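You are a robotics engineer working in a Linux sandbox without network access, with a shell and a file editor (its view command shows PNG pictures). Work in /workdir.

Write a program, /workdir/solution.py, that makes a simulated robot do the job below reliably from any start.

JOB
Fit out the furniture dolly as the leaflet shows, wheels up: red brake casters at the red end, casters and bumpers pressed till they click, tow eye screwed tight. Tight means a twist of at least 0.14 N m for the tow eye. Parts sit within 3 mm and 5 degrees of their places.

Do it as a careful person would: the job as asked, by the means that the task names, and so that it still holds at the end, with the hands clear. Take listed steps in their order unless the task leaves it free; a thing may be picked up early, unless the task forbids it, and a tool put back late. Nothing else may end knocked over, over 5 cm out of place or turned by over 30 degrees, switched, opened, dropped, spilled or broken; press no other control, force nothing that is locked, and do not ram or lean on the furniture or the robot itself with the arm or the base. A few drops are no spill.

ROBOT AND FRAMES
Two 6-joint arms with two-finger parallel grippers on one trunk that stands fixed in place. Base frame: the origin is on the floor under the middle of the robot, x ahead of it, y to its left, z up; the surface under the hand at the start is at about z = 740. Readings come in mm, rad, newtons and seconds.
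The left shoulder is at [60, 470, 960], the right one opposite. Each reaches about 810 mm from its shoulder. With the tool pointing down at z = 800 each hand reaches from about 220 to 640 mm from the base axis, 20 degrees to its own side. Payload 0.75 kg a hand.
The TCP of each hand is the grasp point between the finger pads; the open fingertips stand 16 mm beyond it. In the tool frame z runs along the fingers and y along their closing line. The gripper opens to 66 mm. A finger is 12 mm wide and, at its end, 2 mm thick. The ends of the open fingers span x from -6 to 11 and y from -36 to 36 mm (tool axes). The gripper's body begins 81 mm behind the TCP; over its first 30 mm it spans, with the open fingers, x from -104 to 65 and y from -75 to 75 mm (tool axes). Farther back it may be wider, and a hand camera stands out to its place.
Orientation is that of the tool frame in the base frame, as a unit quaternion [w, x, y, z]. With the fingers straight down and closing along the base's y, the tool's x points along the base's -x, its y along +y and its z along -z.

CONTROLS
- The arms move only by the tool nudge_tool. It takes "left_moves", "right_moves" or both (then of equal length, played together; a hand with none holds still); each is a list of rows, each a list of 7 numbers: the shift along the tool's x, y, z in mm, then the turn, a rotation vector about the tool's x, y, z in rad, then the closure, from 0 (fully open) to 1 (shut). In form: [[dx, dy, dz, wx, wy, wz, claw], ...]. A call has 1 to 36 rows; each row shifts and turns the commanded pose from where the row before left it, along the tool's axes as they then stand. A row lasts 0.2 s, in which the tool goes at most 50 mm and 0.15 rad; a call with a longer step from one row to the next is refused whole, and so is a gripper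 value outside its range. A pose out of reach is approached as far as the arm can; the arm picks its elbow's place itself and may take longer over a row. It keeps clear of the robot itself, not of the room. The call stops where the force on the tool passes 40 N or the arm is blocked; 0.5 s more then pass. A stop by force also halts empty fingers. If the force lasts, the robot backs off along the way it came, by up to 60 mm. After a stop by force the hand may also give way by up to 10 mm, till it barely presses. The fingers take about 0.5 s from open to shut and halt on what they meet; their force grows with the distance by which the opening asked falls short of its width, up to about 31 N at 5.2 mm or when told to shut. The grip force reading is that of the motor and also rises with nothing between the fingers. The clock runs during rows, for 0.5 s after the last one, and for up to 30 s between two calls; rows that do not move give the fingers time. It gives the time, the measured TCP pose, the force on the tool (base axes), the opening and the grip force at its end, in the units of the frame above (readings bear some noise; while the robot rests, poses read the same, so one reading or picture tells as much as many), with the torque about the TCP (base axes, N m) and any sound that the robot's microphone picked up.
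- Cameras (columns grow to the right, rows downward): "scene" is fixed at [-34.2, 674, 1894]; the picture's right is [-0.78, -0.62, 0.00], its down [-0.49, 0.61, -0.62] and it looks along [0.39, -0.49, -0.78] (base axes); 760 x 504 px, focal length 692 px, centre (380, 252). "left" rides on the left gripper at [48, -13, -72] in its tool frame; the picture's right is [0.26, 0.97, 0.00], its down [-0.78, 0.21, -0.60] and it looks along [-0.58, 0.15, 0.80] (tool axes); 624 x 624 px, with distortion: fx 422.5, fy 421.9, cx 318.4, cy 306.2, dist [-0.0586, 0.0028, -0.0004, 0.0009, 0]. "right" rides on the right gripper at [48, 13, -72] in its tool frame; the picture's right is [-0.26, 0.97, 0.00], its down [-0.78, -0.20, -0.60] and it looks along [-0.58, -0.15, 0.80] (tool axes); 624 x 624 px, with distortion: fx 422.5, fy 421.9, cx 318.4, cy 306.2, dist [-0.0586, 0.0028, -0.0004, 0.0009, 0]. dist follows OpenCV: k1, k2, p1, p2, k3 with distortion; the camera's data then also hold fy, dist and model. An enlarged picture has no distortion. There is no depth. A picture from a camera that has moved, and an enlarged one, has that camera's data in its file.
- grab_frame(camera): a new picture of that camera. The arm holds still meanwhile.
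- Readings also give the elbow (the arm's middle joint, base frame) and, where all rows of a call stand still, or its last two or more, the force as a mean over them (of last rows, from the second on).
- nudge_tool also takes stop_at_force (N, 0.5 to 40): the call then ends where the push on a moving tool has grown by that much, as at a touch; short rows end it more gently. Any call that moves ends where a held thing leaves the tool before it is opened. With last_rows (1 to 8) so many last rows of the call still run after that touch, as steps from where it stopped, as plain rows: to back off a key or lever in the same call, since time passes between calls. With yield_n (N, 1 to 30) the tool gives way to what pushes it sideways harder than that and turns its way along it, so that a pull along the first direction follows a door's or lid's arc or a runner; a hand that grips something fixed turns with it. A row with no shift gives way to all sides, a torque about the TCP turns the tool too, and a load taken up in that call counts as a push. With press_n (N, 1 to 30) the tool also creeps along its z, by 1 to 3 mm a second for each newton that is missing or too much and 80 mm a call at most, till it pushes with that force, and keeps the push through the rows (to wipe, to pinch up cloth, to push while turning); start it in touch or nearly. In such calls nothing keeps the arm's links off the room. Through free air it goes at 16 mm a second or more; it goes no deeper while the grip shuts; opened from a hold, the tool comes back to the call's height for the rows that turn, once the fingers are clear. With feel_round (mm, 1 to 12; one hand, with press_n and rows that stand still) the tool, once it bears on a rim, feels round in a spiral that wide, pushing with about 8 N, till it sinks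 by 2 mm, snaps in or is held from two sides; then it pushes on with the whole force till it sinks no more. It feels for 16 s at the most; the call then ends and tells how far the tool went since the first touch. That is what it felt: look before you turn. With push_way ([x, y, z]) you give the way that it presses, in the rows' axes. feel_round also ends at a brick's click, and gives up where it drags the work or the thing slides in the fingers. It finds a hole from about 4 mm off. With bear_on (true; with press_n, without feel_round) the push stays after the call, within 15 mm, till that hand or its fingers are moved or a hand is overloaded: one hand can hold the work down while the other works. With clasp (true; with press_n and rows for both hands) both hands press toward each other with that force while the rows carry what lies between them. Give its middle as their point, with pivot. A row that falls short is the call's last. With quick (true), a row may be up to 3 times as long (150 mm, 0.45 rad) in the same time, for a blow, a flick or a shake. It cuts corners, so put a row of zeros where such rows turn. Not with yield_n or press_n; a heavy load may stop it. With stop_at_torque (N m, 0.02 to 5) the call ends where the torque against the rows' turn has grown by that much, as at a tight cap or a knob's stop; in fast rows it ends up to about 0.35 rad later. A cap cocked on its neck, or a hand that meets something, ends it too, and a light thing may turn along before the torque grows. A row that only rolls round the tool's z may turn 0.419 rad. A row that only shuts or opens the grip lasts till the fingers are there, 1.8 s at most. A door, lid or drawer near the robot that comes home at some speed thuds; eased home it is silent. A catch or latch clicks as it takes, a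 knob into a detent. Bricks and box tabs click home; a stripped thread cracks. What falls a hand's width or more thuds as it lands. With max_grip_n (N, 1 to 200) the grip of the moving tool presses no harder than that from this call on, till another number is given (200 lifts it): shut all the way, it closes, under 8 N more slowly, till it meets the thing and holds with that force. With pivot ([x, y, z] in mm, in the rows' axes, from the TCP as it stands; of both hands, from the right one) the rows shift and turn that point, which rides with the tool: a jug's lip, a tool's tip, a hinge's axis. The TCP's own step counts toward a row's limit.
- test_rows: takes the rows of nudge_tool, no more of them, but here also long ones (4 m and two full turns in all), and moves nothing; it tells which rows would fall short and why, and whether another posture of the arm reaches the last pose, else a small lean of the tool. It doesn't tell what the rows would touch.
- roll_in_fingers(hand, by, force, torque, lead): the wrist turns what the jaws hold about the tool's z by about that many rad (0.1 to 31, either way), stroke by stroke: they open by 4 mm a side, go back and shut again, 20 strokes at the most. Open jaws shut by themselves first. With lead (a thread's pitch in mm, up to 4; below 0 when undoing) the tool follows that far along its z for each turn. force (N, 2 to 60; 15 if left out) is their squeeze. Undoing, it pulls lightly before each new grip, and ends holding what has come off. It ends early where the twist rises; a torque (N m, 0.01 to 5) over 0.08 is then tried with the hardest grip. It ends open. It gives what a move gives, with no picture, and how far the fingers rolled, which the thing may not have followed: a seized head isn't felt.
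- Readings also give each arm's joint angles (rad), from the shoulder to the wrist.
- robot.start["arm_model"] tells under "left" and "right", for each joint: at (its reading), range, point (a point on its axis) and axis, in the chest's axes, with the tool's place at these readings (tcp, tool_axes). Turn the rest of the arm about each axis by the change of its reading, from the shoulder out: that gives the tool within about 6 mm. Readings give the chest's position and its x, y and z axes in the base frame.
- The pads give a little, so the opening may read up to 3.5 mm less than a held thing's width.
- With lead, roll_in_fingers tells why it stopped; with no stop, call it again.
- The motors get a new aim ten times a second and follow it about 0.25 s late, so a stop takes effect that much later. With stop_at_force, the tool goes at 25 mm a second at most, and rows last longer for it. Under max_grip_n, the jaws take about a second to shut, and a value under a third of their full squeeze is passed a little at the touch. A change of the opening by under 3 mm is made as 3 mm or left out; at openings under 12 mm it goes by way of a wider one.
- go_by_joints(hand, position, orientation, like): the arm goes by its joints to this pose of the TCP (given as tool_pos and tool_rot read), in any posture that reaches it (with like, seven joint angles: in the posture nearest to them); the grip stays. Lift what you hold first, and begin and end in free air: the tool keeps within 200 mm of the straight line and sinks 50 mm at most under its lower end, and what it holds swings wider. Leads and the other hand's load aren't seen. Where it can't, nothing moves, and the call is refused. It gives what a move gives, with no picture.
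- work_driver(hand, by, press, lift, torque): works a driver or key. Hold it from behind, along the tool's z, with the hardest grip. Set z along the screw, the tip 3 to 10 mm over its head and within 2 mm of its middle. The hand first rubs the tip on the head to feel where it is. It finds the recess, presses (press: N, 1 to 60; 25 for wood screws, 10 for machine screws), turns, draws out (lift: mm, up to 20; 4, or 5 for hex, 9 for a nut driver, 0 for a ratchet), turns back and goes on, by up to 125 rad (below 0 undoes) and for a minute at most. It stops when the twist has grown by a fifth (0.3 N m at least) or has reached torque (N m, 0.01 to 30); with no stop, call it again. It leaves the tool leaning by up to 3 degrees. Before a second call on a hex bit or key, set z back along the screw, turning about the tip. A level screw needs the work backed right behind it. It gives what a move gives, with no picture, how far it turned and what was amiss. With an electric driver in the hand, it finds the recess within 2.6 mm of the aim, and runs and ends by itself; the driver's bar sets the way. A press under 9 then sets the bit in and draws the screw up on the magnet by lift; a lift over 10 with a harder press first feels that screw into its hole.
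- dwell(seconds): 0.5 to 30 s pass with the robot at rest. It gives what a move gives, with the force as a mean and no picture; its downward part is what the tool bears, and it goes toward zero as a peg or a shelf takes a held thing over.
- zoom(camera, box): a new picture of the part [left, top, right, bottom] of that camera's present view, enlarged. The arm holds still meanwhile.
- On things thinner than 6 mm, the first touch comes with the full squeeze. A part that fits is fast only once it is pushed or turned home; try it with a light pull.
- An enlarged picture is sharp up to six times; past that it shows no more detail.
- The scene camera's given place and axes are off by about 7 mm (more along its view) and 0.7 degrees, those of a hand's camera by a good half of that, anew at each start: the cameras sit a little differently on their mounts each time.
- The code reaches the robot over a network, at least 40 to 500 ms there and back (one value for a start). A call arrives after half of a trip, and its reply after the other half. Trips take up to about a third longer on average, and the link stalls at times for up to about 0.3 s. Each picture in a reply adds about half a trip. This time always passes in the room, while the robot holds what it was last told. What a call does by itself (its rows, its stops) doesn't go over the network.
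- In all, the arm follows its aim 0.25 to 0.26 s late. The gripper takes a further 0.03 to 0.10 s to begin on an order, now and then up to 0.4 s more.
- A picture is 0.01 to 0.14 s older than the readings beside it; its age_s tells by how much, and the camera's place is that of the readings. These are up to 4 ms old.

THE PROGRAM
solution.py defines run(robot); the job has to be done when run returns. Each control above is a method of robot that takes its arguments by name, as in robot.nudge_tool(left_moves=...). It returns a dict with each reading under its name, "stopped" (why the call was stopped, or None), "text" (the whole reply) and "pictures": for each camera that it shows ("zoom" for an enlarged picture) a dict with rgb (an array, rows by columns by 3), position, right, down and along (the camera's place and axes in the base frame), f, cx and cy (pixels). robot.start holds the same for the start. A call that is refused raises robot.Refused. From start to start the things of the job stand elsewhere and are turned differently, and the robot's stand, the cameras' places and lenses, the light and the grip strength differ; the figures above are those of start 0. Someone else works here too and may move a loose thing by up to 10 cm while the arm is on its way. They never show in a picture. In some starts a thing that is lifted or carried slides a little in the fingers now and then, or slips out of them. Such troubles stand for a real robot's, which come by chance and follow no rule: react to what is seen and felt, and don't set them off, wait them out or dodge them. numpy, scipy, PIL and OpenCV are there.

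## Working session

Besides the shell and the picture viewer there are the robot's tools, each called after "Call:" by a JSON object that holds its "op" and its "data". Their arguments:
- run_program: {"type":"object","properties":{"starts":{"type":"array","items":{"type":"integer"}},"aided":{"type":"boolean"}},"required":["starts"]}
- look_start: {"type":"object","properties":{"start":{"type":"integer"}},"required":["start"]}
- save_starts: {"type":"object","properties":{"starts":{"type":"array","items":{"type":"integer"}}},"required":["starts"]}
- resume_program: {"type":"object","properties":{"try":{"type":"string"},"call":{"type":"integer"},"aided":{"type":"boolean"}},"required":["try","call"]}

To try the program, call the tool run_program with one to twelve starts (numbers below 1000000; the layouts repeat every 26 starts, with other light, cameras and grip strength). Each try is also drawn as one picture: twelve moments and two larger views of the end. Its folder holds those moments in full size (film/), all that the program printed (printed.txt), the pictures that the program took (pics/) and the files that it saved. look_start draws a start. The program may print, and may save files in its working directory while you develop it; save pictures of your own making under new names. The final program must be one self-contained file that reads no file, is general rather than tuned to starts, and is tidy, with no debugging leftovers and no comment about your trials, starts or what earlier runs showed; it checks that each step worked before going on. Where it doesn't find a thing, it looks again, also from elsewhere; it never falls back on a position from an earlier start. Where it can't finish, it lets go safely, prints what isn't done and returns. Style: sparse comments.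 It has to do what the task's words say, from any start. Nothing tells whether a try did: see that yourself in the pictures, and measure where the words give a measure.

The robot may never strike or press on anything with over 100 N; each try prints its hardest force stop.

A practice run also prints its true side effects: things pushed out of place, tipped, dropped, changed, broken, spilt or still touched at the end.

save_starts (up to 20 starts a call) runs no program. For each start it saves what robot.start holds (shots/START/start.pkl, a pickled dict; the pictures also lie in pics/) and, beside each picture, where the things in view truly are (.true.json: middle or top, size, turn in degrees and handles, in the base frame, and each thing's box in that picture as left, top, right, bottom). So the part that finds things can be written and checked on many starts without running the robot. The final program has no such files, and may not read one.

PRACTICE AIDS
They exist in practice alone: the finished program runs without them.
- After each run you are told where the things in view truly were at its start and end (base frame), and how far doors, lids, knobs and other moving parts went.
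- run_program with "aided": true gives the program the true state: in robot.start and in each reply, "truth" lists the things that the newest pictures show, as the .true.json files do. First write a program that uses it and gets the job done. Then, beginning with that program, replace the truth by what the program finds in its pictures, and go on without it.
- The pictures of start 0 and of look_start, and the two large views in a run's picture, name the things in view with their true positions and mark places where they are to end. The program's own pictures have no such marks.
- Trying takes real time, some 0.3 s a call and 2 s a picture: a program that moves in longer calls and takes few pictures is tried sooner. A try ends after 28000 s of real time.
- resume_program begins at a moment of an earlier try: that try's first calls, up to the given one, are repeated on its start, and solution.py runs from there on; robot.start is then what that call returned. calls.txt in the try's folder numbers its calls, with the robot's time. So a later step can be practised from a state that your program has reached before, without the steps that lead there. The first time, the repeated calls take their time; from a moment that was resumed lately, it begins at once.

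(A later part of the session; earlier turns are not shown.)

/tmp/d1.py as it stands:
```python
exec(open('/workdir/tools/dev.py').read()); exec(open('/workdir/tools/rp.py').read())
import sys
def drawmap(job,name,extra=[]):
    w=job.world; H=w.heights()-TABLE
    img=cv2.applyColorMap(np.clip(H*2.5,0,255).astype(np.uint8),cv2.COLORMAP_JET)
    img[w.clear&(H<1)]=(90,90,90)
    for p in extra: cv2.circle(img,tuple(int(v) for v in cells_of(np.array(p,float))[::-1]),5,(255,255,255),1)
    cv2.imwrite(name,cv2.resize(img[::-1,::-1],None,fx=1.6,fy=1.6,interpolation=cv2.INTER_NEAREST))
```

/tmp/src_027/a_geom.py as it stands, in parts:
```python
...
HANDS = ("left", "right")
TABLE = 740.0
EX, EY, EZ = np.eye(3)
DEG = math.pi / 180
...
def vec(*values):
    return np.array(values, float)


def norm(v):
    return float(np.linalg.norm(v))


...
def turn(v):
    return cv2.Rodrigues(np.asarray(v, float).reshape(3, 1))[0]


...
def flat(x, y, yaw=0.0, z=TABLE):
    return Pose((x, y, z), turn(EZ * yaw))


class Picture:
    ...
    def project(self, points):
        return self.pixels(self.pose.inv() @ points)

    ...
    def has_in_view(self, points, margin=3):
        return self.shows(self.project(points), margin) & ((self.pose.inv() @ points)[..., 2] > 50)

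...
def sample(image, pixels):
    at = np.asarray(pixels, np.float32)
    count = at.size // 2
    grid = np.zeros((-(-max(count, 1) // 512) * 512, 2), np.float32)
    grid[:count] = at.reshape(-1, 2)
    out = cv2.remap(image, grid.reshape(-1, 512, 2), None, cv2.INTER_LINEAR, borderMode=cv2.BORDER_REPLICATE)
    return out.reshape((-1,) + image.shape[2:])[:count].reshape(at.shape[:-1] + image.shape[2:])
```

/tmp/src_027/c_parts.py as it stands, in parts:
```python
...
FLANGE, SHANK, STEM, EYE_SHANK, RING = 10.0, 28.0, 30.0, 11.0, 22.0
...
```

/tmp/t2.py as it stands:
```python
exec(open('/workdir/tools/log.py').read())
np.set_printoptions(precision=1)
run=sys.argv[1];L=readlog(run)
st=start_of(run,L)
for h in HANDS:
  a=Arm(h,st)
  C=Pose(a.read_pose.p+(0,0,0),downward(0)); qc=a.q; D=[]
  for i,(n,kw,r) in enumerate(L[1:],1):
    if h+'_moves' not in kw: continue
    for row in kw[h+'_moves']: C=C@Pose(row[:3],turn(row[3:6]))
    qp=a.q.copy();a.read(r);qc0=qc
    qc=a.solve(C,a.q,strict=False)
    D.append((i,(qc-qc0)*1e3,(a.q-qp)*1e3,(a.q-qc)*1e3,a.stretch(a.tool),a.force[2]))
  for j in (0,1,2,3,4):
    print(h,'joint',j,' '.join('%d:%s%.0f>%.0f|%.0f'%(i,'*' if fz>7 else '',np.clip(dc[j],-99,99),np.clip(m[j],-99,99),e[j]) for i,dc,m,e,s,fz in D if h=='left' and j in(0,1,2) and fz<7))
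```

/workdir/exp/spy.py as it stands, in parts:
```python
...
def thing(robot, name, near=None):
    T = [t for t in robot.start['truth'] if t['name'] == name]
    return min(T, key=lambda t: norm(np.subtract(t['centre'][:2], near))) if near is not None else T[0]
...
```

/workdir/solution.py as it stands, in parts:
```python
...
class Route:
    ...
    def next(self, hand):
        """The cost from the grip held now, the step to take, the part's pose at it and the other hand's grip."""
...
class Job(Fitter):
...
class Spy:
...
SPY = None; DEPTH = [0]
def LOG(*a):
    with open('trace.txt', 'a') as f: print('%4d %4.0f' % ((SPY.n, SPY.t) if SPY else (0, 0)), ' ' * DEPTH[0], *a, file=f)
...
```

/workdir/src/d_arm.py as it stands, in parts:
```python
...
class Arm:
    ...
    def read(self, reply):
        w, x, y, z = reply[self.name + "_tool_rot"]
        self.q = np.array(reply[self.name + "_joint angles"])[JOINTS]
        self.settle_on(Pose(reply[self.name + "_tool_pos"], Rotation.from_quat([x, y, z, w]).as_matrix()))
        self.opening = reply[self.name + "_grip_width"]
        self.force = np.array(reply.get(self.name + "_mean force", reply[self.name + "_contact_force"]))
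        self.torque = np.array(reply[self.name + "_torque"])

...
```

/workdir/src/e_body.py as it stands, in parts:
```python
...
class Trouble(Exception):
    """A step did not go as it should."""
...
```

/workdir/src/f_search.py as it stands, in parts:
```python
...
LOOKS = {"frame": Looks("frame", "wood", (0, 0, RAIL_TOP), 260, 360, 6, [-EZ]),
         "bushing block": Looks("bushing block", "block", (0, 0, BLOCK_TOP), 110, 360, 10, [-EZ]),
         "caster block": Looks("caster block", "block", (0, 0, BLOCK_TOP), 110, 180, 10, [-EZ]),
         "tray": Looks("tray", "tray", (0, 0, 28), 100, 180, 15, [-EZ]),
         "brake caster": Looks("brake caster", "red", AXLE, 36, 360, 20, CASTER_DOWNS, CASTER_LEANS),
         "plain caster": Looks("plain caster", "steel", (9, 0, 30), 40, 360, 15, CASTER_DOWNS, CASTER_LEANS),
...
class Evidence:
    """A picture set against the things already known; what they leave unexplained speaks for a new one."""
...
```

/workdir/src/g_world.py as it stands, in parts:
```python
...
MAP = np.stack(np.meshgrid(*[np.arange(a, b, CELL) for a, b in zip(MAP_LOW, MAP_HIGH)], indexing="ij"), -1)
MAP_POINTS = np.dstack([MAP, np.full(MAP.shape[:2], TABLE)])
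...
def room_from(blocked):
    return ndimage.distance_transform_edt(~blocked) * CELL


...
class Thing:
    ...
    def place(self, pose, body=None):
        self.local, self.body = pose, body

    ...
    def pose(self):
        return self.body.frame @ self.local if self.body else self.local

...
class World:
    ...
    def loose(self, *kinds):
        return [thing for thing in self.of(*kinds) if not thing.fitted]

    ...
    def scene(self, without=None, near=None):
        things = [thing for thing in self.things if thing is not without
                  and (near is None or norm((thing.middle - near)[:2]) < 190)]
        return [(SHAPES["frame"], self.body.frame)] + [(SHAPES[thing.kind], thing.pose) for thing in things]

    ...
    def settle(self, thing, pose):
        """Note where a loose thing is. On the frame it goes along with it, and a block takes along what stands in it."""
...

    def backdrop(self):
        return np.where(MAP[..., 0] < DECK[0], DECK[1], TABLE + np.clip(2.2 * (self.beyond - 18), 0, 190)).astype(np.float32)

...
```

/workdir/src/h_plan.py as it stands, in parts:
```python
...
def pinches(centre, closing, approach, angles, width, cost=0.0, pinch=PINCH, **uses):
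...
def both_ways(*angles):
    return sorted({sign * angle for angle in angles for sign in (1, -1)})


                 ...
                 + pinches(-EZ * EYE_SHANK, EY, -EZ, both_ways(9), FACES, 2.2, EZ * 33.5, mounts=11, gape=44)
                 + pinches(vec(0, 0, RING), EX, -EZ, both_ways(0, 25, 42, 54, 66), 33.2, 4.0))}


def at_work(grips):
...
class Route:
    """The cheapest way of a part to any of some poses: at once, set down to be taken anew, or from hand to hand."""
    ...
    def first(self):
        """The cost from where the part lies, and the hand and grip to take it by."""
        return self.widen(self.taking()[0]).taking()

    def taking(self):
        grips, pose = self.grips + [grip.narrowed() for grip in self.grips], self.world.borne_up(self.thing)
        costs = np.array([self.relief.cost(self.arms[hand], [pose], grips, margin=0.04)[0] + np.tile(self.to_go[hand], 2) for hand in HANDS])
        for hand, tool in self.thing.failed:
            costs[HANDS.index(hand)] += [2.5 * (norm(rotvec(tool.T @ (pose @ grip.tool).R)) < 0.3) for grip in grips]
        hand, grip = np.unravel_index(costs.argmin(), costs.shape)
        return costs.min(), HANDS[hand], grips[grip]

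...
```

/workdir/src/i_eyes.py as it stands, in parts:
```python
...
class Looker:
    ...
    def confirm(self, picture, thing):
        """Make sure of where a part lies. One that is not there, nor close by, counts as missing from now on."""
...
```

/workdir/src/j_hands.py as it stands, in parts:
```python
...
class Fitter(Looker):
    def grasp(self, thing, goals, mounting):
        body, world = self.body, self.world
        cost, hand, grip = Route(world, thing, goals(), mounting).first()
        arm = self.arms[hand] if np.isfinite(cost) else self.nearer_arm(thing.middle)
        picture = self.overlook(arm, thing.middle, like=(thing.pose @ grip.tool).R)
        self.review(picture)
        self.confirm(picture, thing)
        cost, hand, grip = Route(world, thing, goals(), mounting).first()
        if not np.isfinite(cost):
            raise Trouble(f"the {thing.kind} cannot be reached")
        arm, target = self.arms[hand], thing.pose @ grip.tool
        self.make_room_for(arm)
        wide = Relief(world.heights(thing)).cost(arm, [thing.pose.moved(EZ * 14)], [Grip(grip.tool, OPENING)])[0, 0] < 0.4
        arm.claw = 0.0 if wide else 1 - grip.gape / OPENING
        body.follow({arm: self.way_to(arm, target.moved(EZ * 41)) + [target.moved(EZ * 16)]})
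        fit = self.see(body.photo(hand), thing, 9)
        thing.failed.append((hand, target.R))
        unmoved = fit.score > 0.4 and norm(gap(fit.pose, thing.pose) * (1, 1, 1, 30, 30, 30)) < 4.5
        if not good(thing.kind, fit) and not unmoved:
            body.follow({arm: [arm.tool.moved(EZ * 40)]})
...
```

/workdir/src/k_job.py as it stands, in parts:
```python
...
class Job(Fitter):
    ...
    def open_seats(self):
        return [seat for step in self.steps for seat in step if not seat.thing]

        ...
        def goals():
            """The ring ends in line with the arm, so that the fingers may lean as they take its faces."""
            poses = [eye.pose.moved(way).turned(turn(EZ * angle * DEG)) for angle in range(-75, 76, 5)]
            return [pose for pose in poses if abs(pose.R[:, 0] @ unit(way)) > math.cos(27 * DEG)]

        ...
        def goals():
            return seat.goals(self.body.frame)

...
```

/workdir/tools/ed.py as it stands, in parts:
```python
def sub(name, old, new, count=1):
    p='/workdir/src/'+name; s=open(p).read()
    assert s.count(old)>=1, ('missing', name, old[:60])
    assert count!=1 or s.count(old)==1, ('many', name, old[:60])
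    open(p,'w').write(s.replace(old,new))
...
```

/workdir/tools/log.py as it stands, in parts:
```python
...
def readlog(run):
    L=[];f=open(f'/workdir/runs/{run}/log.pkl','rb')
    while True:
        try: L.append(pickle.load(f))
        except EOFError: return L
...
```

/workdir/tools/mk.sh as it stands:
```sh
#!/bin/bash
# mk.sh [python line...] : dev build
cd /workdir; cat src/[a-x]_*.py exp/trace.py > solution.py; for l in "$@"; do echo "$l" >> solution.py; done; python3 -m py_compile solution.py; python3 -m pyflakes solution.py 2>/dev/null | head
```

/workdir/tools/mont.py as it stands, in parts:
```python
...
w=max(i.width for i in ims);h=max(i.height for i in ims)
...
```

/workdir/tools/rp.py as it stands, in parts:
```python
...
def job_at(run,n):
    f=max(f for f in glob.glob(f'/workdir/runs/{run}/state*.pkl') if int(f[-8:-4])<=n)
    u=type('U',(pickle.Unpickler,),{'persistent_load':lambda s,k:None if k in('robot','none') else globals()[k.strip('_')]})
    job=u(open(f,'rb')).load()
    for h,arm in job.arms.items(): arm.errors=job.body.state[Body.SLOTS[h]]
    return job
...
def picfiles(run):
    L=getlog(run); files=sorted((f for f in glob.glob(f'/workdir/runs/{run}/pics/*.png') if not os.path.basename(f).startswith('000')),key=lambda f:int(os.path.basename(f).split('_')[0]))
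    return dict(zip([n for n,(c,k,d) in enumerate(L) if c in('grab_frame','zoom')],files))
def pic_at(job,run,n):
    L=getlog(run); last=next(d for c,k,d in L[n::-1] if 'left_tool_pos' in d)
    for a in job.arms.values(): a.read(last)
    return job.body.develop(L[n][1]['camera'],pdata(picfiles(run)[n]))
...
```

```bash
cd /workdir && cat > /tmp/e7.py <<'E'
exec(open('/workdir/tools/ed.py').read())
sub('g_world.py','''    def backdrop(self):
''','''    def open_up(self, picture, point):
        """Take the table round a point for free as far as a picture shows it to be bare."""
        evidence, pixels = Evidence(picture, self.scene()), picture.project(MAP_POINTS)
        bare = picture.has_in_view(MAP_POINTS) & (sample(evidence.unexplained.astype(np.float32), pixels / evidence.STEP) < 3.5)
        bare = ndimage.binary_closing(bare | (self.beyond < 10), iterations=2) & (np.linalg.norm(MAP - point[:2], axis=2) < 140)
        self.beyond = np.minimum(self.beyond, room_from(ndimage.binary_erosion(bare, iterations=4)) + 18)

    def backdrop(self):
''')
sub('j_hands.py','''        self.confirm(picture, thing)
        cost, hand, grip = Route(world, thing, goals(), mounting).first()
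        if not np.isfinite(cost):
            raise Trouble(f"the {thing.kind} cannot be reached")
''','''        self.confirm(picture, thing)
        cost, hand, grip = Route(world, thing, goals(), mounting).first()
        if not np.isfinite(cost):
            world.open_up(picture, thing.middle)
            raise Trouble(f"the {thing.kind} cannot be reached")
''')
E
python3 /tmp/e7.py; cat > /tmp/r6.py <<'E'
exec(open('/tmp/d1.py').read())
run='028_start25'; job=job_at(run,60); w=job.world; B=w.beyond
P=vec(660,-260,755)
best=min(((n,pic_at(job,run,n)) for n in picfiles(run) if n<60),key=lambda x: norm(x[1].pose.p-P)+1e3*(not x[1].has_in_view(P,60)))
print(best[0]); w.open_up(best[1],P); drawmap(job,'/tmp/b.png',[P]); cv2.imwrite('/tmp/c.png',best[1].rgb[...,::-1])
# with a generous backdrop, what stays out of reach?
rng=np.random.default_rng(0)
w.beyond=np.maximum(B-70,0)
for kind,st,cases in (('plain caster',1,[(652,-274,-163),(602,-244,-108),(631,-249,178)]),('bushing',1,[(677,199,36),(725,237,71),(715,235,-137)]),('eye',0,[(664,310,80),(633,289,-21),(616,308,-28),(350,300,20),(400,330,100),(350,-200,60),(650,50,0),(650,50,90)])):
    th=w.loose(kind)[0]; keep=th.pose
    for x,y,yaw in cases:
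        out=[]
        for d in range(0,360,45):
            th.place(flat(x,y,(yaw+d)*DEG)@LOOKS[kind].stances[st])
            r=Route(w,th,[s for s in job.open_seats() if s.kind==kind][0].goals(job.body.frame)); r.to_go={h:np.zeros(len(r.grips)) for h in HANDS}
            out.append('%.0f'%r.taking()[0])
        print(kind,x,y,out)
    th.place(keep)
E
python3 /tmp/r6.py; python3 tools/mont.py 2 0.8 /tmp/b.png /tmp/c.png
```

```text
56
plain caster 652 -274 ['3', '4', '3', '1', 'inf', '5', '4', '2']
plain caster 602 -244 ['inf', 'inf', 'inf', 'inf', '5', 'inf', '7', '3']
plain caster 631 -249 ['inf', '7', 'inf', '3', '2', '5', 'inf', '5']
bushing 677 199 ['inf', '3', '2', '2', 'inf', '5', 'inf', 'inf']
bushing 725 237 ['inf', 'inf', '2', 'inf', 'inf', 'inf', 'inf', 'inf']
bushing 715 235 ['inf', 'inf', 'inf', 'inf', 'inf', 'inf', '5', '6']
eye 664 310 ['inf', 'inf', 'inf', 'inf', 'inf', 'inf', 'inf', 'inf']
eye 633 289 ['inf', 'inf', 'inf', 'inf', 'inf', 'inf', 'inf', 'inf']
eye 616 308 ['inf', 'inf', 'inf', 'inf', 'inf', 'inf', 'inf', 'inf']
eye 350 300 ['inf', 'inf', 'inf', 'inf', '5', 'inf', 'inf', 'inf']
eye 400 330 ['inf', 'inf', 'inf', 'inf', 'inf', 'inf', 'inf', 'inf']
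eye 350 -200 ['4', 'inf', 'inf', 'inf', 'inf', 'inf', 'inf', '8']
eye 650 50 ['inf', 'inf', 'inf', 'inf', 'inf', 'inf', 'inf', 'inf']
eye 650 50 ['inf', 'inf', 'inf', 'inf', 'inf', 'inf', 'inf', 'inf'][ WARN:0@2.406] global loadsave.cpp:1063 imwrite_ Unsupported depth image for selected encoder is fallbacked to CV_8U.
```

View /tmp/a.png

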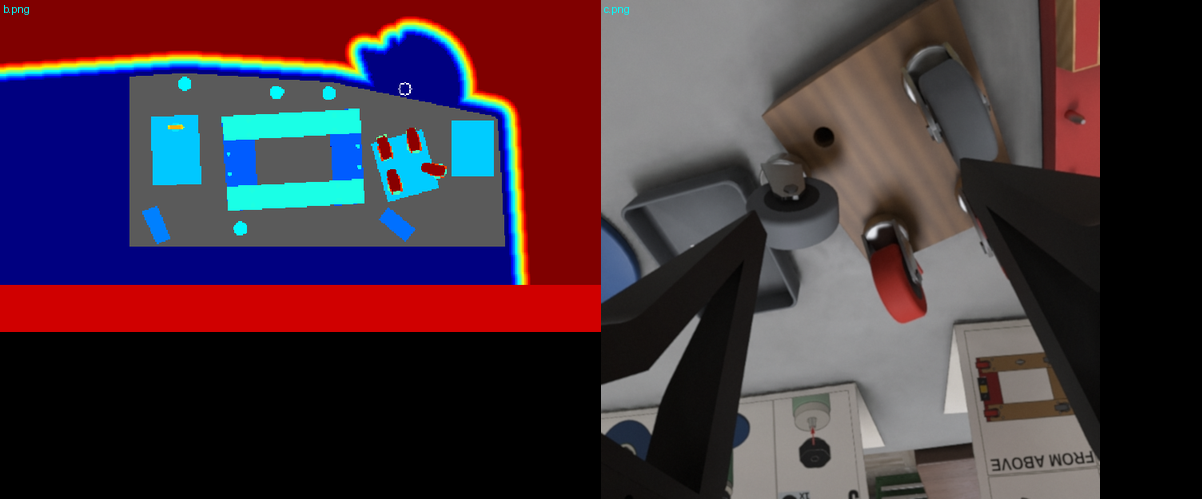

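```bash
cd /workdir && grep -H "left the tool\|has slipped" runs/0[12]*/trace.txt | cut -c1-170; grep -l "left the tool" runs/02[37]*/calls.txt; head -5 runs/027_start23/calls.txt; cat src/e_body.py | sed -n 120,212p
```

```text
runs/014_start3/trace.txt: 216  493       STOPPED stopped in row 2 (left hand): the held thing left the tool; the commanded pose is now the 
runs/014_start9/trace.txt: 290  585       STOPPED stopped in row 2 (left hand): the held thing left the tool; the commanded pose is now the 
runs/015_start1/trace.txt: 146  283     STOPPED stopped in row 8 (left hand): the held thing left the tool; the commanded pose is now the 
runs/015_start12/trace.txt: 136  313     STOPPED stopped in row 3 (left hand): the held thing left the tool; the commanded pose is now the 
runs/015_start12/trace.txt: 136  313  !! Trouble screw_in stopped in row 3 (left hand): the held thing left the tool; the commanded pose i
runs/015_start3/trace.txt: 721 1303    !! Trouble enter the bushing has slipped
runs/022_start111/trace.txt: 471 1000     STOPPED stopped in row 3 (right hand): the held thing left the tool; the commanded pose is now the
runs/022_start111/trace.txt: 471 1000  !! Trouble hand_over stopped in row 3 (right hand): the held thing left the tool; the commanded pose 
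runs/022_start111/trace.txt: 495 1049  !! Trouble take the brake caster has slipped
runs/026_start121/trace.txt: 519 1148       STOPPED stopped in row 12 (right hand): the held thing left the tool; the commanded pose is now th
runs/026_start121/trace.txt: 519 1148    !! Trouble approach stopped in row 12 (right hand): the held thing left the tool; the commanded pose
runs/026_start95/trace.txt: 484 1003     STOPPED stopped in row 3 (right hand): the held thing left the tool; the commanded pose is now the
runs/026_start95/trace.txt: 484 1003  !! Trouble take stopped in row 3 (right hand): the held thing left the tool; the commanded pose 
1 8.9 s nudge_tool
2 9.0 s grab_frame
3 9.1 s zoom
4 9.3 s zoom
5 9.4 s zoom
    def trim(self, arm, pose, point=(0, 0, 12), sideways=0.8, upright=1.5, tries=4):
        """Work off what is left between the tool and a pose nearby, as seen at a point that rides with the tool."""
        for _ in range(tries):
            at = arm.tool @ point
            miss = np.r_[pose @ point - at, gap(pose, arm.tool)[3:]]
            landed = miss[2] < -4 and arm.force[2] > 18
            if landed or norm(miss[:2]) < sideways and abs(miss[2]) < upright and norm(miss[3:]) < 1.2 * DEG:
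                return
            weights, options = vec(1, 1, 0.8 / upright, 35, 35, 35), []
            J = arm.jacobian(arm.q, at) * weights[:, None]
            for used in ([0, 1, 2, 3, 4, 5], [0, 2, 3, 4, 5], [0, 3, 4, 5], [3, 4, 5]):
                step = np.zeros(6)
                step[used] = np.linalg.solve(J[:, used].T @ J[:, used] + 30 * np.eye(len(used)), J[:, used].T @ (miss * weights))
                options.append((norm(J @ step - miss * weights) ** 2 + 0.35 * len(used), step))
            self.play({arm: arm.rows([arm.q + min(options, key=lambda option: option[0])[1]]) + arm.still(1)})
            arm.rested_freely()

    def grip(self, opening, *arms):
        """Set the fingers; an opening of 0 grips. Before they let go, the push is taken off."""
        moves = {}
        for arm in arms:
            moves[arm] = arm.relaxed() + arm.still(2) if arm.claw == 1 and opening else []
            arm.claw = max(1 - opening / OPENING, 0)
            moves[arm] += arm.still(3)
        self.play(moves)

    def camera_pose(self, picture, state):
        errors = state[self.SLOTS[picture.camera]]
        if picture.camera == "scene":
            return picture.given @ Pose(errors[:3], turn(errors[3:]))
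        arm = self.arms[picture.camera]
        return arm.tool_at(picture.q, errors) @ arm.mount(errors)

    def develop(self, camera, data):
        picture = Picture(data)
        picture.camera = camera
        burnt = np.clip((picture.rgb - 245) / 8, 0, 1) * np.clip((picture.rgb.min(2, keepdims=True) - 170) / 30, 0, 1)
        picture.rgb *= self.gains[camera]
        picture.rgb += burnt * (picture.rgb.max(2, keepdims=True) - picture.rgb)      # highlights stay white
        if camera != "scene":
            picture.q, picture.opening = self.arms[camera].q, self.arms[camera].opening
        picture.postures = {name: (arm.q, arm.opening) for name, arm in self.arms.items()}
        self.aim(picture)
        return picture

    def aim(self, picture):
        picture.pose = self.camera_pose(picture, self.state)
        if picture.camera != "scene":
            picture.tool = picture.pose @ self.arms[picture.camera].mount().inv()
            hand = finger_shapes(picture.opening) + carriage_shapes(picture.opening + 10)
            picture.hidden = outline_mask(picture, [(hand, picture.tool)], 4)
        else:
            picture.hidden = np.zeros_like(picture.hidden)
        for name, (q, opening) in picture.postures.items():
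            if name != picture.camera:
                picture.hidden |= outline_mask(picture, self.arms[name].shapes(q, opening), 3)

    def photo(self, camera, box=None):
        if box is None:
            return self.develop(camera, self.call("grab_frame", camera=camera)["pictures"][camera])
        return self.develop(camera, self.call("zoom", camera=camera, box=[int(v) for v in box])["pictures"]["zoom"])

    def learn(self, picture, fit, placed, noise):
        """Kalman update from a fit of something whose pose follows from the state."""
        def miss(state):
            return gap(picture.pose @ self.camera_pose(picture, state).inv() @ placed(state), fit.pose)

        information = np.linalg.solve(4 * np.eye(6) + fit.information @ noise, fit.information)
        before, state = self.state.copy(), self.state.copy()
        for _ in range(2):
            left = miss(state)
            H = np.stack([(miss(state + 1e-5 * e) - left) / 1e-5 for e in np.eye(len(state))], 1)
            gain = self.cov @ H.T @ np.linalg.solve(np.eye(6) + information @ H @ self.cov @ H.T, information)
            innovation = H @ (state - before) - left
            state = before + gain @ innovation
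        surprise = innovation @ np.linalg.solve(np.eye(6) + information @ H @ self.cov @ H.T, information) @ innovation
        return state, self.cov - gain @ H @ self.cov, surprise

    def accept(self, state, cov):
        self.state[:], self.cov = state, (cov + cov.T) / 2

    def calibrate_mount(self, picture):
        arm, slot = self.arms[picture.camera], self.SLOTS[picture.camera]
        picture.rgb = np.maximum(picture.rgb, 0.45 * np.percentile(picture.rgb, 85))
        picture.hidden[:] = False
        picture.hidden[440:] = True
        cov = about(spread((4, 4, 8), 0.3, axes=picture.pose.R), picture.tool.p - picture.pose.p)
        guesses = [picture.tool.moved(picture.pose.R[:, 2] * depth) for depth in range(-20, 21, 5)]
        fit = locate(picture, finger_shapes(picture.opening), guesses, cov, 66, tries=4)
        if fit.score > 0.4:
            self.accept(*self.learn(picture, fit, lambda state: arm.tool_at(picture.q, state[slot]), spread(0.3, 1.0))[:2])
        self.aim(picture)
        return fit
```

```bash
cd /workdir && cat > /tmp/e8.py <<'E'
exec(open('/workdir/tools/ed.py').read())
sub('g_world.py','''        bare = ndimage.binary_closing(bare | (self.beyond < 10), iterations=2) & (np.linalg.norm(MAP - point[:2], axis=2) < 140)
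''','''        bare = (bare | (self.beyond < 10)) & (np.linalg.norm(MAP - point[:2], axis=2) < 100)
''')
sub('h_plan.py','''both_ways(0, 25, 42, 54, 66), 33.2, 4.0))}''','''both_ways(0, 25, 42, 54, 66), 33.2, 4.0)
                 + [grip for angle in (-35, 0, 35) for grip in pinches(vec(0, 0, RING), turn(EY * angle * DEG) @ EX, turn(EY * angle * DEG) @ -EZ,
                                                                       both_ways(66 if angle else 78, 90, 112), 33.2, 5.0, swivels=True)])}''')
E
python3 /tmp/e8.py; cat > /tmp/r7.py <<'E'
exec(open('/tmp/d1.py').read())
run='028_start25'; job=job_at(run,130); w=job.world; B=w.beyond
th=w.loose('eye')[0]; seat=[s for s in job.open_seats() if s.kind=='eye'][0]
print([(t.kind,t.pose.p.round()) for t in w.things], w.front)
for x,y,z in ((350,320,0),(400,270,0),(340,-200,0),(330,0,0),(640,300,0),(477,30,0),(477,150,22),(400,100,41),(560,100,41),(520,290,34)):
    out=[]
    for d in range(0,360,45):
        w.beyond=B; w.settle(th,flat(x,y,d*DEG,TABLE+z)@LOOKS['eye'].stances[0])
        r=Route(w,th,seat.goals(job.body.frame)); c=r.first()[0]; r.to_go={h:np.zeros(len(r.grips)) for h in HANDS}
        out.append('%.0f/%.0f'%(r.taking()[0],c))
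    print(x,y,z,out,flush=True)
E
python3 /tmp/r7.py
```

```text
[('bushing block', array([516., 276., 739.])), ('caster block', array([ 479., -261.,  739.])), ('tray', array([ 520., -420.,  744.])), ('bushing', array([650., -83., 767.])), ('bushing', array([652.,  40., 768.])), ('bumper', array([ 342., -242.,  738.])), ('brake caster', array([ 525., -284.,  774.])), ('brake caster', array([ 509., -216.,  772.])), ('bushing', array([332., 125., 767.])), ('bushing', array([672., 256., 768.])), ('bumper', array([340., 320., 738.])), ('plain caster', array([ 430., -239.,  774.])), ('eye', array([571., 277., 773.])), ('plain caster', array([ 467., -340.,  772.]))] 289.5
350 320 0 ['inf/inf', 'inf/inf', '6/42', 'inf/inf', 'inf/inf', 'inf/inf', '6/43', '6/42']
400 270 0 ['8/45', '5/35', '5/35', '4/29', '6/42', '6/42', '6/43', '6/42']
340 -200 0 ['6/44', '5/32', '5/43', 'inf/inf', 'inf/inf', '9/47', 'inf/inf', '8/46']
330 0 0 ['5/42', '5/42', '5/42', '5/42', '5/42', '5/42', '5/42', '5/42']
640 300 0 ['7/33', '6/43', '6/43', '7/44', '11/48', '7/45', '7/44', '6/43']
477 30 0 ['8/45', '9/46', 'inf/inf', '13/51', 'inf/inf', '10/47', '6/43', '6/43']
477 150 22 ['5/29', '5/40', '5/29', '5/33', '5/42', '5/42', '5/42', '5/30']
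400 100 41 ['4/28', '5/38', '4/28', '4/28', '4/42', '5/42', '5/42', '4/28']
560 100 41 ['4/28', '4/28', '4/28', '6/43', '6/43', 'inf/inf', '8/44', '6/43']
520 290 34 ['4/28', '4/29', '5/29', '4/28', '4/29', '5/42', '5/42', '5/29']
```

```bash
cd /workdir; (time python3 tools/t2.py 26 34 53 54 55 56 > /tmp/o1.txt 2>&1) 2>&1 | grep real & python3 tools/t2.py 57 58 59 61 62 63 > /tmp/o2.txt 2>&1; wait; cat /tmp/o1.txt /tmp/o2.txt | cut -c1-260; cat tools/mk.sh; tail -32 exp/trace.py
```

```text
Still running in the background as job /tmp/bash_jobs.1000/bdaebce783e2 (pid 16280).
```

```bash
cat /tmp/bash_jobs.1000/bdaebce783e2/stdout
```

```text
real	9m55.152s
   SEARCH ['plain caster'] [(0.72, 'plain caster', [3.0, -2.0, -0.0]), (0.7, 'plain caster', [17.0, -2.0, 5.0]), (0.66, 'plain caster', [38.0, -141.0, -28.0])]
26 cpu 268 frame 4.4 missing ['plain caster'] edges 292 386 extra 0 [] 
    lowest true [(0.82, 'brake caster'), (0.86, 'brake caster')] highest false [(0.66, 'plain caster', [37, -139, -29]), (0.7, 'plain caster', [17, -2, 5])]
34 cpu 64 frame 3.1 missing [] edges 238 440 extra 0 [] 
    lowest true [(0.71, 'bushing'), (0.71, 'bushing')] highest false [(0.59, 'eye', [536, 13, 1]), (0.65, 'eye', [465, 41, 1])]
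53 cpu 85 frame 1.7 missing [] edges 248 392 extra 0 [] 
    lowest true [(0.76, 'caster block'), (0.77, 'eye')] highest false [(0.57, 'plain caster', [199, 7, 91]), (0.61, 'plain caster', [335, -84, 93])]
54 cpu 58 frame 1.1 missing [] edges 238 388 extra 0 [] 
    lowest true [(0.78, 'bushing'), (0.87, 'brake caster')] highest false [(0.52, 'brake caster', [146, -104, -89]), (0.6, 'eye', [526, 61, 0])]
55 cpu 80 frame 2.8 missing [] edges 292 490 extra 0 [] 
    lowest true [(0.73, 'plain caster'), (0.88, 'caster block')] highest false [(0.6, 'plain caster', [364, -1, 92]), (0.63, 'eye', [534, 38, 0])]
56 cpu 62 frame 2.2 missing [] edges 248 388 extra 0 [] 
    lowest true [(0.74, 'bushing'), (0.75, 'bushing')] highest false [(0.5, 'bushing block', [573, 122, 0]), (0.54, 'bushing block', [34, 90, 1])]
57 cpu 76 frame 3.5 missing [] edges 296 290 extra 0 [] 
    lowest true [(0.81, 'plain caster'), (0.85, 'brake caster')] highest false [(0.42, 'bushing', [50, 0, 180]), (0.46, 'bushing', [331, 0, 79])]
58 cpu 64 frame 3.4 missing [] edges 292 490 extra 0 [] 
    lowest true [(0.71, 'caster block'), (0.74, 'caster block')] highest false [(0.51, 'bushing', [26, 0, 78]), (0.63, 'bushing', [24, 0, 0])]
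59 cpu 75 frame 2.3 missing [] edges 244 436 extra 0 [] 
    lowest true [(0.81, 'plain caster'), (0.87, 'plain caster')] highest false [(0.55, 'plain caster', [122, -131, 92]), (0.64, 'plain caster', [178, -70, 92])]
61 cpu 55 frame 5.4 missing [] edges 290 442 extra 0 [] 
    lowest true [(0.87, 'caster block'), (0.91, 'bushing')] highest false [(0.56, 'eye', [543, -49, 1]), (0.58, 'eye', [605, -27, 0])]
62 cpu 72 frame 3.2 missing [] edges 248 340 extra 0 [] 
    lowest true [(0.85, 'plain caster'), (0.91, 'brake caster')] highest false [(0.42, 'eye', [256, 54, 101]), (0.46, 'plain caster', [516, -176, 93])]
63 cpu 62 frame 2.5 missing [] edges 242 488 extra 0 [] 
    lowest true [(0.76, 'plain caster'), (0.77, 'bushing')] highest false [(0.47, 'eye', [632, -34, 101]), (0.63, 'eye', [518, 74, 2])]
#!/bin/bash
# mk.sh [python line...] : dev build
cd /workdir; cat src/[a-x]_*.py exp/trace.py > solution.py; for l in "$@"; do echo "$l" >> solution.py; done; python3 -m py_compile solution.py; python3 -m pyflakes solution.py 2>/dev/null | head
    LOG('frame', brief(self.body.frame), 'edges', w.front, w.left, 'missing', w.missing(WANTED), 'cpu %.0f' % _time.process_time())
    for t in w.things: LOG('  ', brief(t))
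    for a in self.arms.values(): LOG(a.name, a.errors[:6] / DEG, a.errors[6:12], a.errors[12:] / DEG)
Job.survey = survey
class _P(pickle.Pickler):
    def persistent_id(s, o):
        if isinstance(o, Spy): return 'robot'
        if isinstance(o, type) and globals().get(o.__name__) is o and o.__module__.startswith(('<', '__main__', 'solution')): return o.__name__
def load_state(name, robot):
    u = type('U', (pickle.Unpickler,), {'persistent_load': lambda s, k: robot if k == 'robot' else globals()[k]})
    return u(open(name, 'rb')).load()
_fill = Job.fill_one
def fill_one(self, step):
    LOG('=== fill', step[0].kind, 'cpu %.0f' % _time.process_time())
    with open('state%04d.pkl' % SPY.n, 'wb') as f: _P(f).dump(self)
    if step[0].kind == STOP_AT: raise SystemExit
    _fill(self, step)
Job.fill_one = fill_one
_run, _Job, STOP_AT, RESUME = run, Job, None, None
def run(robot):
    global SPY, Job
    SPY = Spy(robot)
    if RESUME:
        job = load_state(RESUME, SPY); SPY.n = int(RESUME[-8:-4])
        for h, arm in job.arms.items(): arm.errors = job.body.state[Body.SLOTS[h]]
        job.survey = lambda: None; Job = lambda robot: job
        _P.persistent_id = (lambda f: lambda s, o: '_Job' if o is _Job else 'none' if o is job.survey else f(s, o))(_P.persistent_id)
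    try: _run(SPY)
    except SystemExit: pass
    except Exception: LOG(traceback.format_exc()); raise
    import resource; LOG('END cpu %.0f rss %d' % (_time.process_time(), resource.getrusage(0).ru_maxrss // 1024))
none = None
```

```bash
cd /workdir && sed -n 1,119p src/e_body.py; python3 - <<'E'
exec(open('/workdir/tools/log.py').read())
for r in ('028_start20','028_start21','028_start23','028_start25'):
    print([t['centre'] for t in readlog(r)[0][2]['truth'] if t['name']=='dolly frame'])
E
```

```text
# ---------------------------------------------------------------- both arms, the cameras and their calibration

def downward(yaw, tilt=0.0):
    """Fingers down with the camera looking along `yaw`; a tilt swings the fingers that way too."""
    return turn(EZ * yaw) @ turn(-EY * tilt) @ np.diag([-1.0, 1.0, -1.0])


def outline_mask(picture, scene, margin):
    mask = np.zeros(picture.hidden.shape, np.uint8)
    for solids, pose in scene:
        for solid in solids:
            ends = picture.pose.inv() @ pose @ solid.ends
            seen = (ends[:, :1] + np.linspace(0, 1, 9)[:, None] * (ends[:, 1:] - ends[:, :1])).reshape(-1, 3)
            seen = seen[np.all(np.abs(seen[:, :2]) < 1.5 * seen[:, 2:], 1)]
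            if len(seen) > 2:
                cv2.fillConvexPoly(mask, cv2.convexHull(np.rint(picture.pixels(seen)).astype(np.int32)), 1)
    return cv2.dilate(mask, np.ones((2 * margin + 1,) * 2, np.uint8)) > 0


def colour_cast(picture):
    rgb = picture.rgb[::4, ::4].reshape(-1, 3)
    rgb = rgb[(rgb.min(1) > 60) & (rgb.max(1) < 245)]
    gains = np.ones(3)
    for width in (0.3, 0.15, 0.08):
        tint = rgb * gains / (rgb * gains).mean(1, keepdims=True)
        plain = np.ptp(tint, axis=1) < width
        if plain.sum() > 300:
            gains /= np.median(tint[plain], 0)
    return gains.astype(np.float32)


class Trouble(Exception):
    """A step did not go as it should."""


class Lost(Trouble):
    """The frame or a block is not where it was, or the hand has met something unforeseen."""


class Body:
    ARM_DOUBT = np.r_[vec(0.8, 1, 1.2, 2.5, 2.5, 2.5) * DEG, [6] * 3, 3, 3, 7, [0.3 * DEG] * 3]
    SCENE_DOUBT = np.r_[5, 5, 9, [0.5 * DEG] * 3]
    FRAME_DOUBT = vec(60, 60, 15 * DEG)
    SLOTS = {"left": slice(0, 15), "right": slice(15, 30), "scene": slice(30, 36), "frame": slice(36, 39)}

    def __init__(self, robot):
        self.robot = robot
        self.arms = {name: Arm(name, robot.start) for name in HANDS}
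        self.state = np.zeros(39)
        self.cov = np.diag(np.r_[self.ARM_DOUBT, self.ARM_DOUBT, self.SCENE_DOUBT, self.FRAME_DOUBT] ** 2)
        for name, arm in self.arms.items():
            arm.errors = self.state[self.SLOTS[name]]
        self.first_pictures = robot.start["pictures"]
        self.gains = {name: colour_cast(Picture(data)) for name, data in self.first_pictures.items()}
        self.clicks = 0                    # parts heard to snap in, less those heard to pop out

    @property
    def frame(self):
        return flat(*self.state[self.SLOTS["frame"]])

    def reset_frame(self, pose, shift, spin):
        slot = self.SLOTS["frame"]
        self.state[slot] = (*pose.p[:2], pose.yaw)
        self.cov[slot], self.cov[:, slot] = 0, 0
        self.cov[slot, slot] = np.diag(vec(shift, shift, spin * DEG) ** 2)

    def doubt_frame(self, shift, spin):
        slot = self.SLOTS["frame"]
        self.cov[slot, slot] += np.diag(vec(shift, shift, spin * DEG) ** 2)

    def doubt_scene(self):
        slot = self.SLOTS["scene"]
        self.cov[slot, slot] += np.diag(self.SCENE_DOUBT ** 2)

    def doubt_arm(self, arm, shift):
        """The readings are off by a little more or less in each posture."""
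        slot = np.arange(len(self.state))[self.SLOTS[arm.name]][6:9]
        self.cov[slot, slot] += shift ** 2

    def call(self, control, **arguments):
        try:
            reply = getattr(self.robot, control)(**arguments)
        except self.robot.Refused as refusal:
            for arm in self.arms.values():
                arm.lose_aim()
            raise Trouble(str(refusal)) from refusal
        if "left_tool_pos" in reply:
            for arm in self.arms.values():
                arm.read(reply)
        self.clicks += str(reply.get("heard")).count("snap") - str(reply.get("heard")).count("pop")
        return reply

    def play(self, moves, **options):
        """Play rows for one arm or both; gives the reason if they were stopped."""
        count = max(map(len, moves.values()))
        for first in range(0, count, 36):
            rows = {arm.name + "_moves": (rows + arm.still(count - len(rows)))[first:first + 36] for arm, rows in moves.items()}
            stopped = self.call("nudge_tool", **rows, **options)["stopped"]
            if stopped:
                for arm in moves:
                    arm.lose_aim()
                return stopped

    def follow(self, routes):
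        moves = {}
        for arm, poses in routes.items():
            path = [arm.q]
            for pose in poses:
                line = arm.line(path[-1], arm.solve(pose))
                path += line + line[-1:]
            moves[arm] = arm.rows(path[1:])
        stopped = self.play(moves)
        if stopped:
            raise (Trouble if "left the tool" in stopped else Lost)(stopped)
        for arm in routes:
            arm.rested_freely()

[[510.0, -47.0, 760.0]]
[[525.0, 90.0, 760.0]]
[[530.0, 117.0, 760.0]]
[[493.0, 2.0, 760.0]]
```

```bash
cd /workdir && cat > exp/drop.py <<'E'

# forced drops, to practise the recovery
_take = Job.take; ARMED = []; DROPS = ['bumper', 'eye', 'bushing']; import random
def take(self, thing, goals, mounting):
    _take(self, thing, goals, mounting)
    c = [t['centre'] for t in SPY.start['truth'] if t['name'] == 'dolly frame'][0]
    if thing.kind in DROPS and [int(c[0]), int(c[1])] not in NO_DROPS:
        DROPS.remove(thing.kind); hand = next(iter(self.loads)); ARMED[:] = [hand, 1 - (self.loads[hand][1].width + 12) / 66]
Job.take = take
_get = Spy.__getattr__
def _getattr(s, name):
    f = _get(s, name)
    def g(**kw):
        if name == 'nudge_tool' and ARMED and len(kw.get(ARMED[0] + '_moves', [])) >= 8:
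            key = ARMED[0] + '_moves'; k = random.randint(2, min(len(kw[key]) * 2 // 3, 27))
            r = f(**{key: kw[key][:k] + [[0.0] * 6 + [ARMED[1]]] * 4 + [[0.0] * 6 + [1.0]] * 4}); ARMED.clear()
            LOG('FORCED DROP', r[key[:-6] + '_tool_pos']); return {**r, 'stopped': 'the held thing left the tool'}
        return f(**kw)
    return g
Spy.__getattr__ = _getattr
NO_DROPS = [[510, -47], [525, 90], [530, 117], [493, 2]]
E
tools/mk.sh && cat exp/drop.py >> solution.py && python3 -m py_compile solution.py && rm -rf /tmp/src_029 && cp -r src /tmp/src_029; timeout 500 python3 tools/p.py 26 57 2>&1 | tail -30 | cut -c1-200
```

```text
== 26 layout 0 cpu 4 
   bumper: L15(0.0) s519; aside:busL0(0.0) >(469,305,35/0) SHIFT[-120,75,-28] R38(1.2) s567; 
   eye: L0(1.6) s557; 
   bushin: L30(0.7) s569; L30(0.0) s526; SHIFT[30,-45,21] L18(0.0) s492; L30(0.2) s508; 
   plain : R38(1.7) s548; FAILED no plain caster is to be found
== 57 layout 5 cpu 47 
   bumper: R15(0.0) s470; L15(1.4) s561; 
   eye: aside:eyeL42r(9.0) DRAW s568 >(599,184,34/128) SHIFT[-120,15,-21] L9(5.6) s563; 
   bushin: L30(0.1) s532; L18(0.0) s426; R42(3.0) s493; SHIFT[45,15,0] L30(0.3) s552; 
   plain : R46(3.3) s573; R105(8.8) =L28 s417; 
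   brake : R15(0.4) s451; R28(0.0) s503;
```

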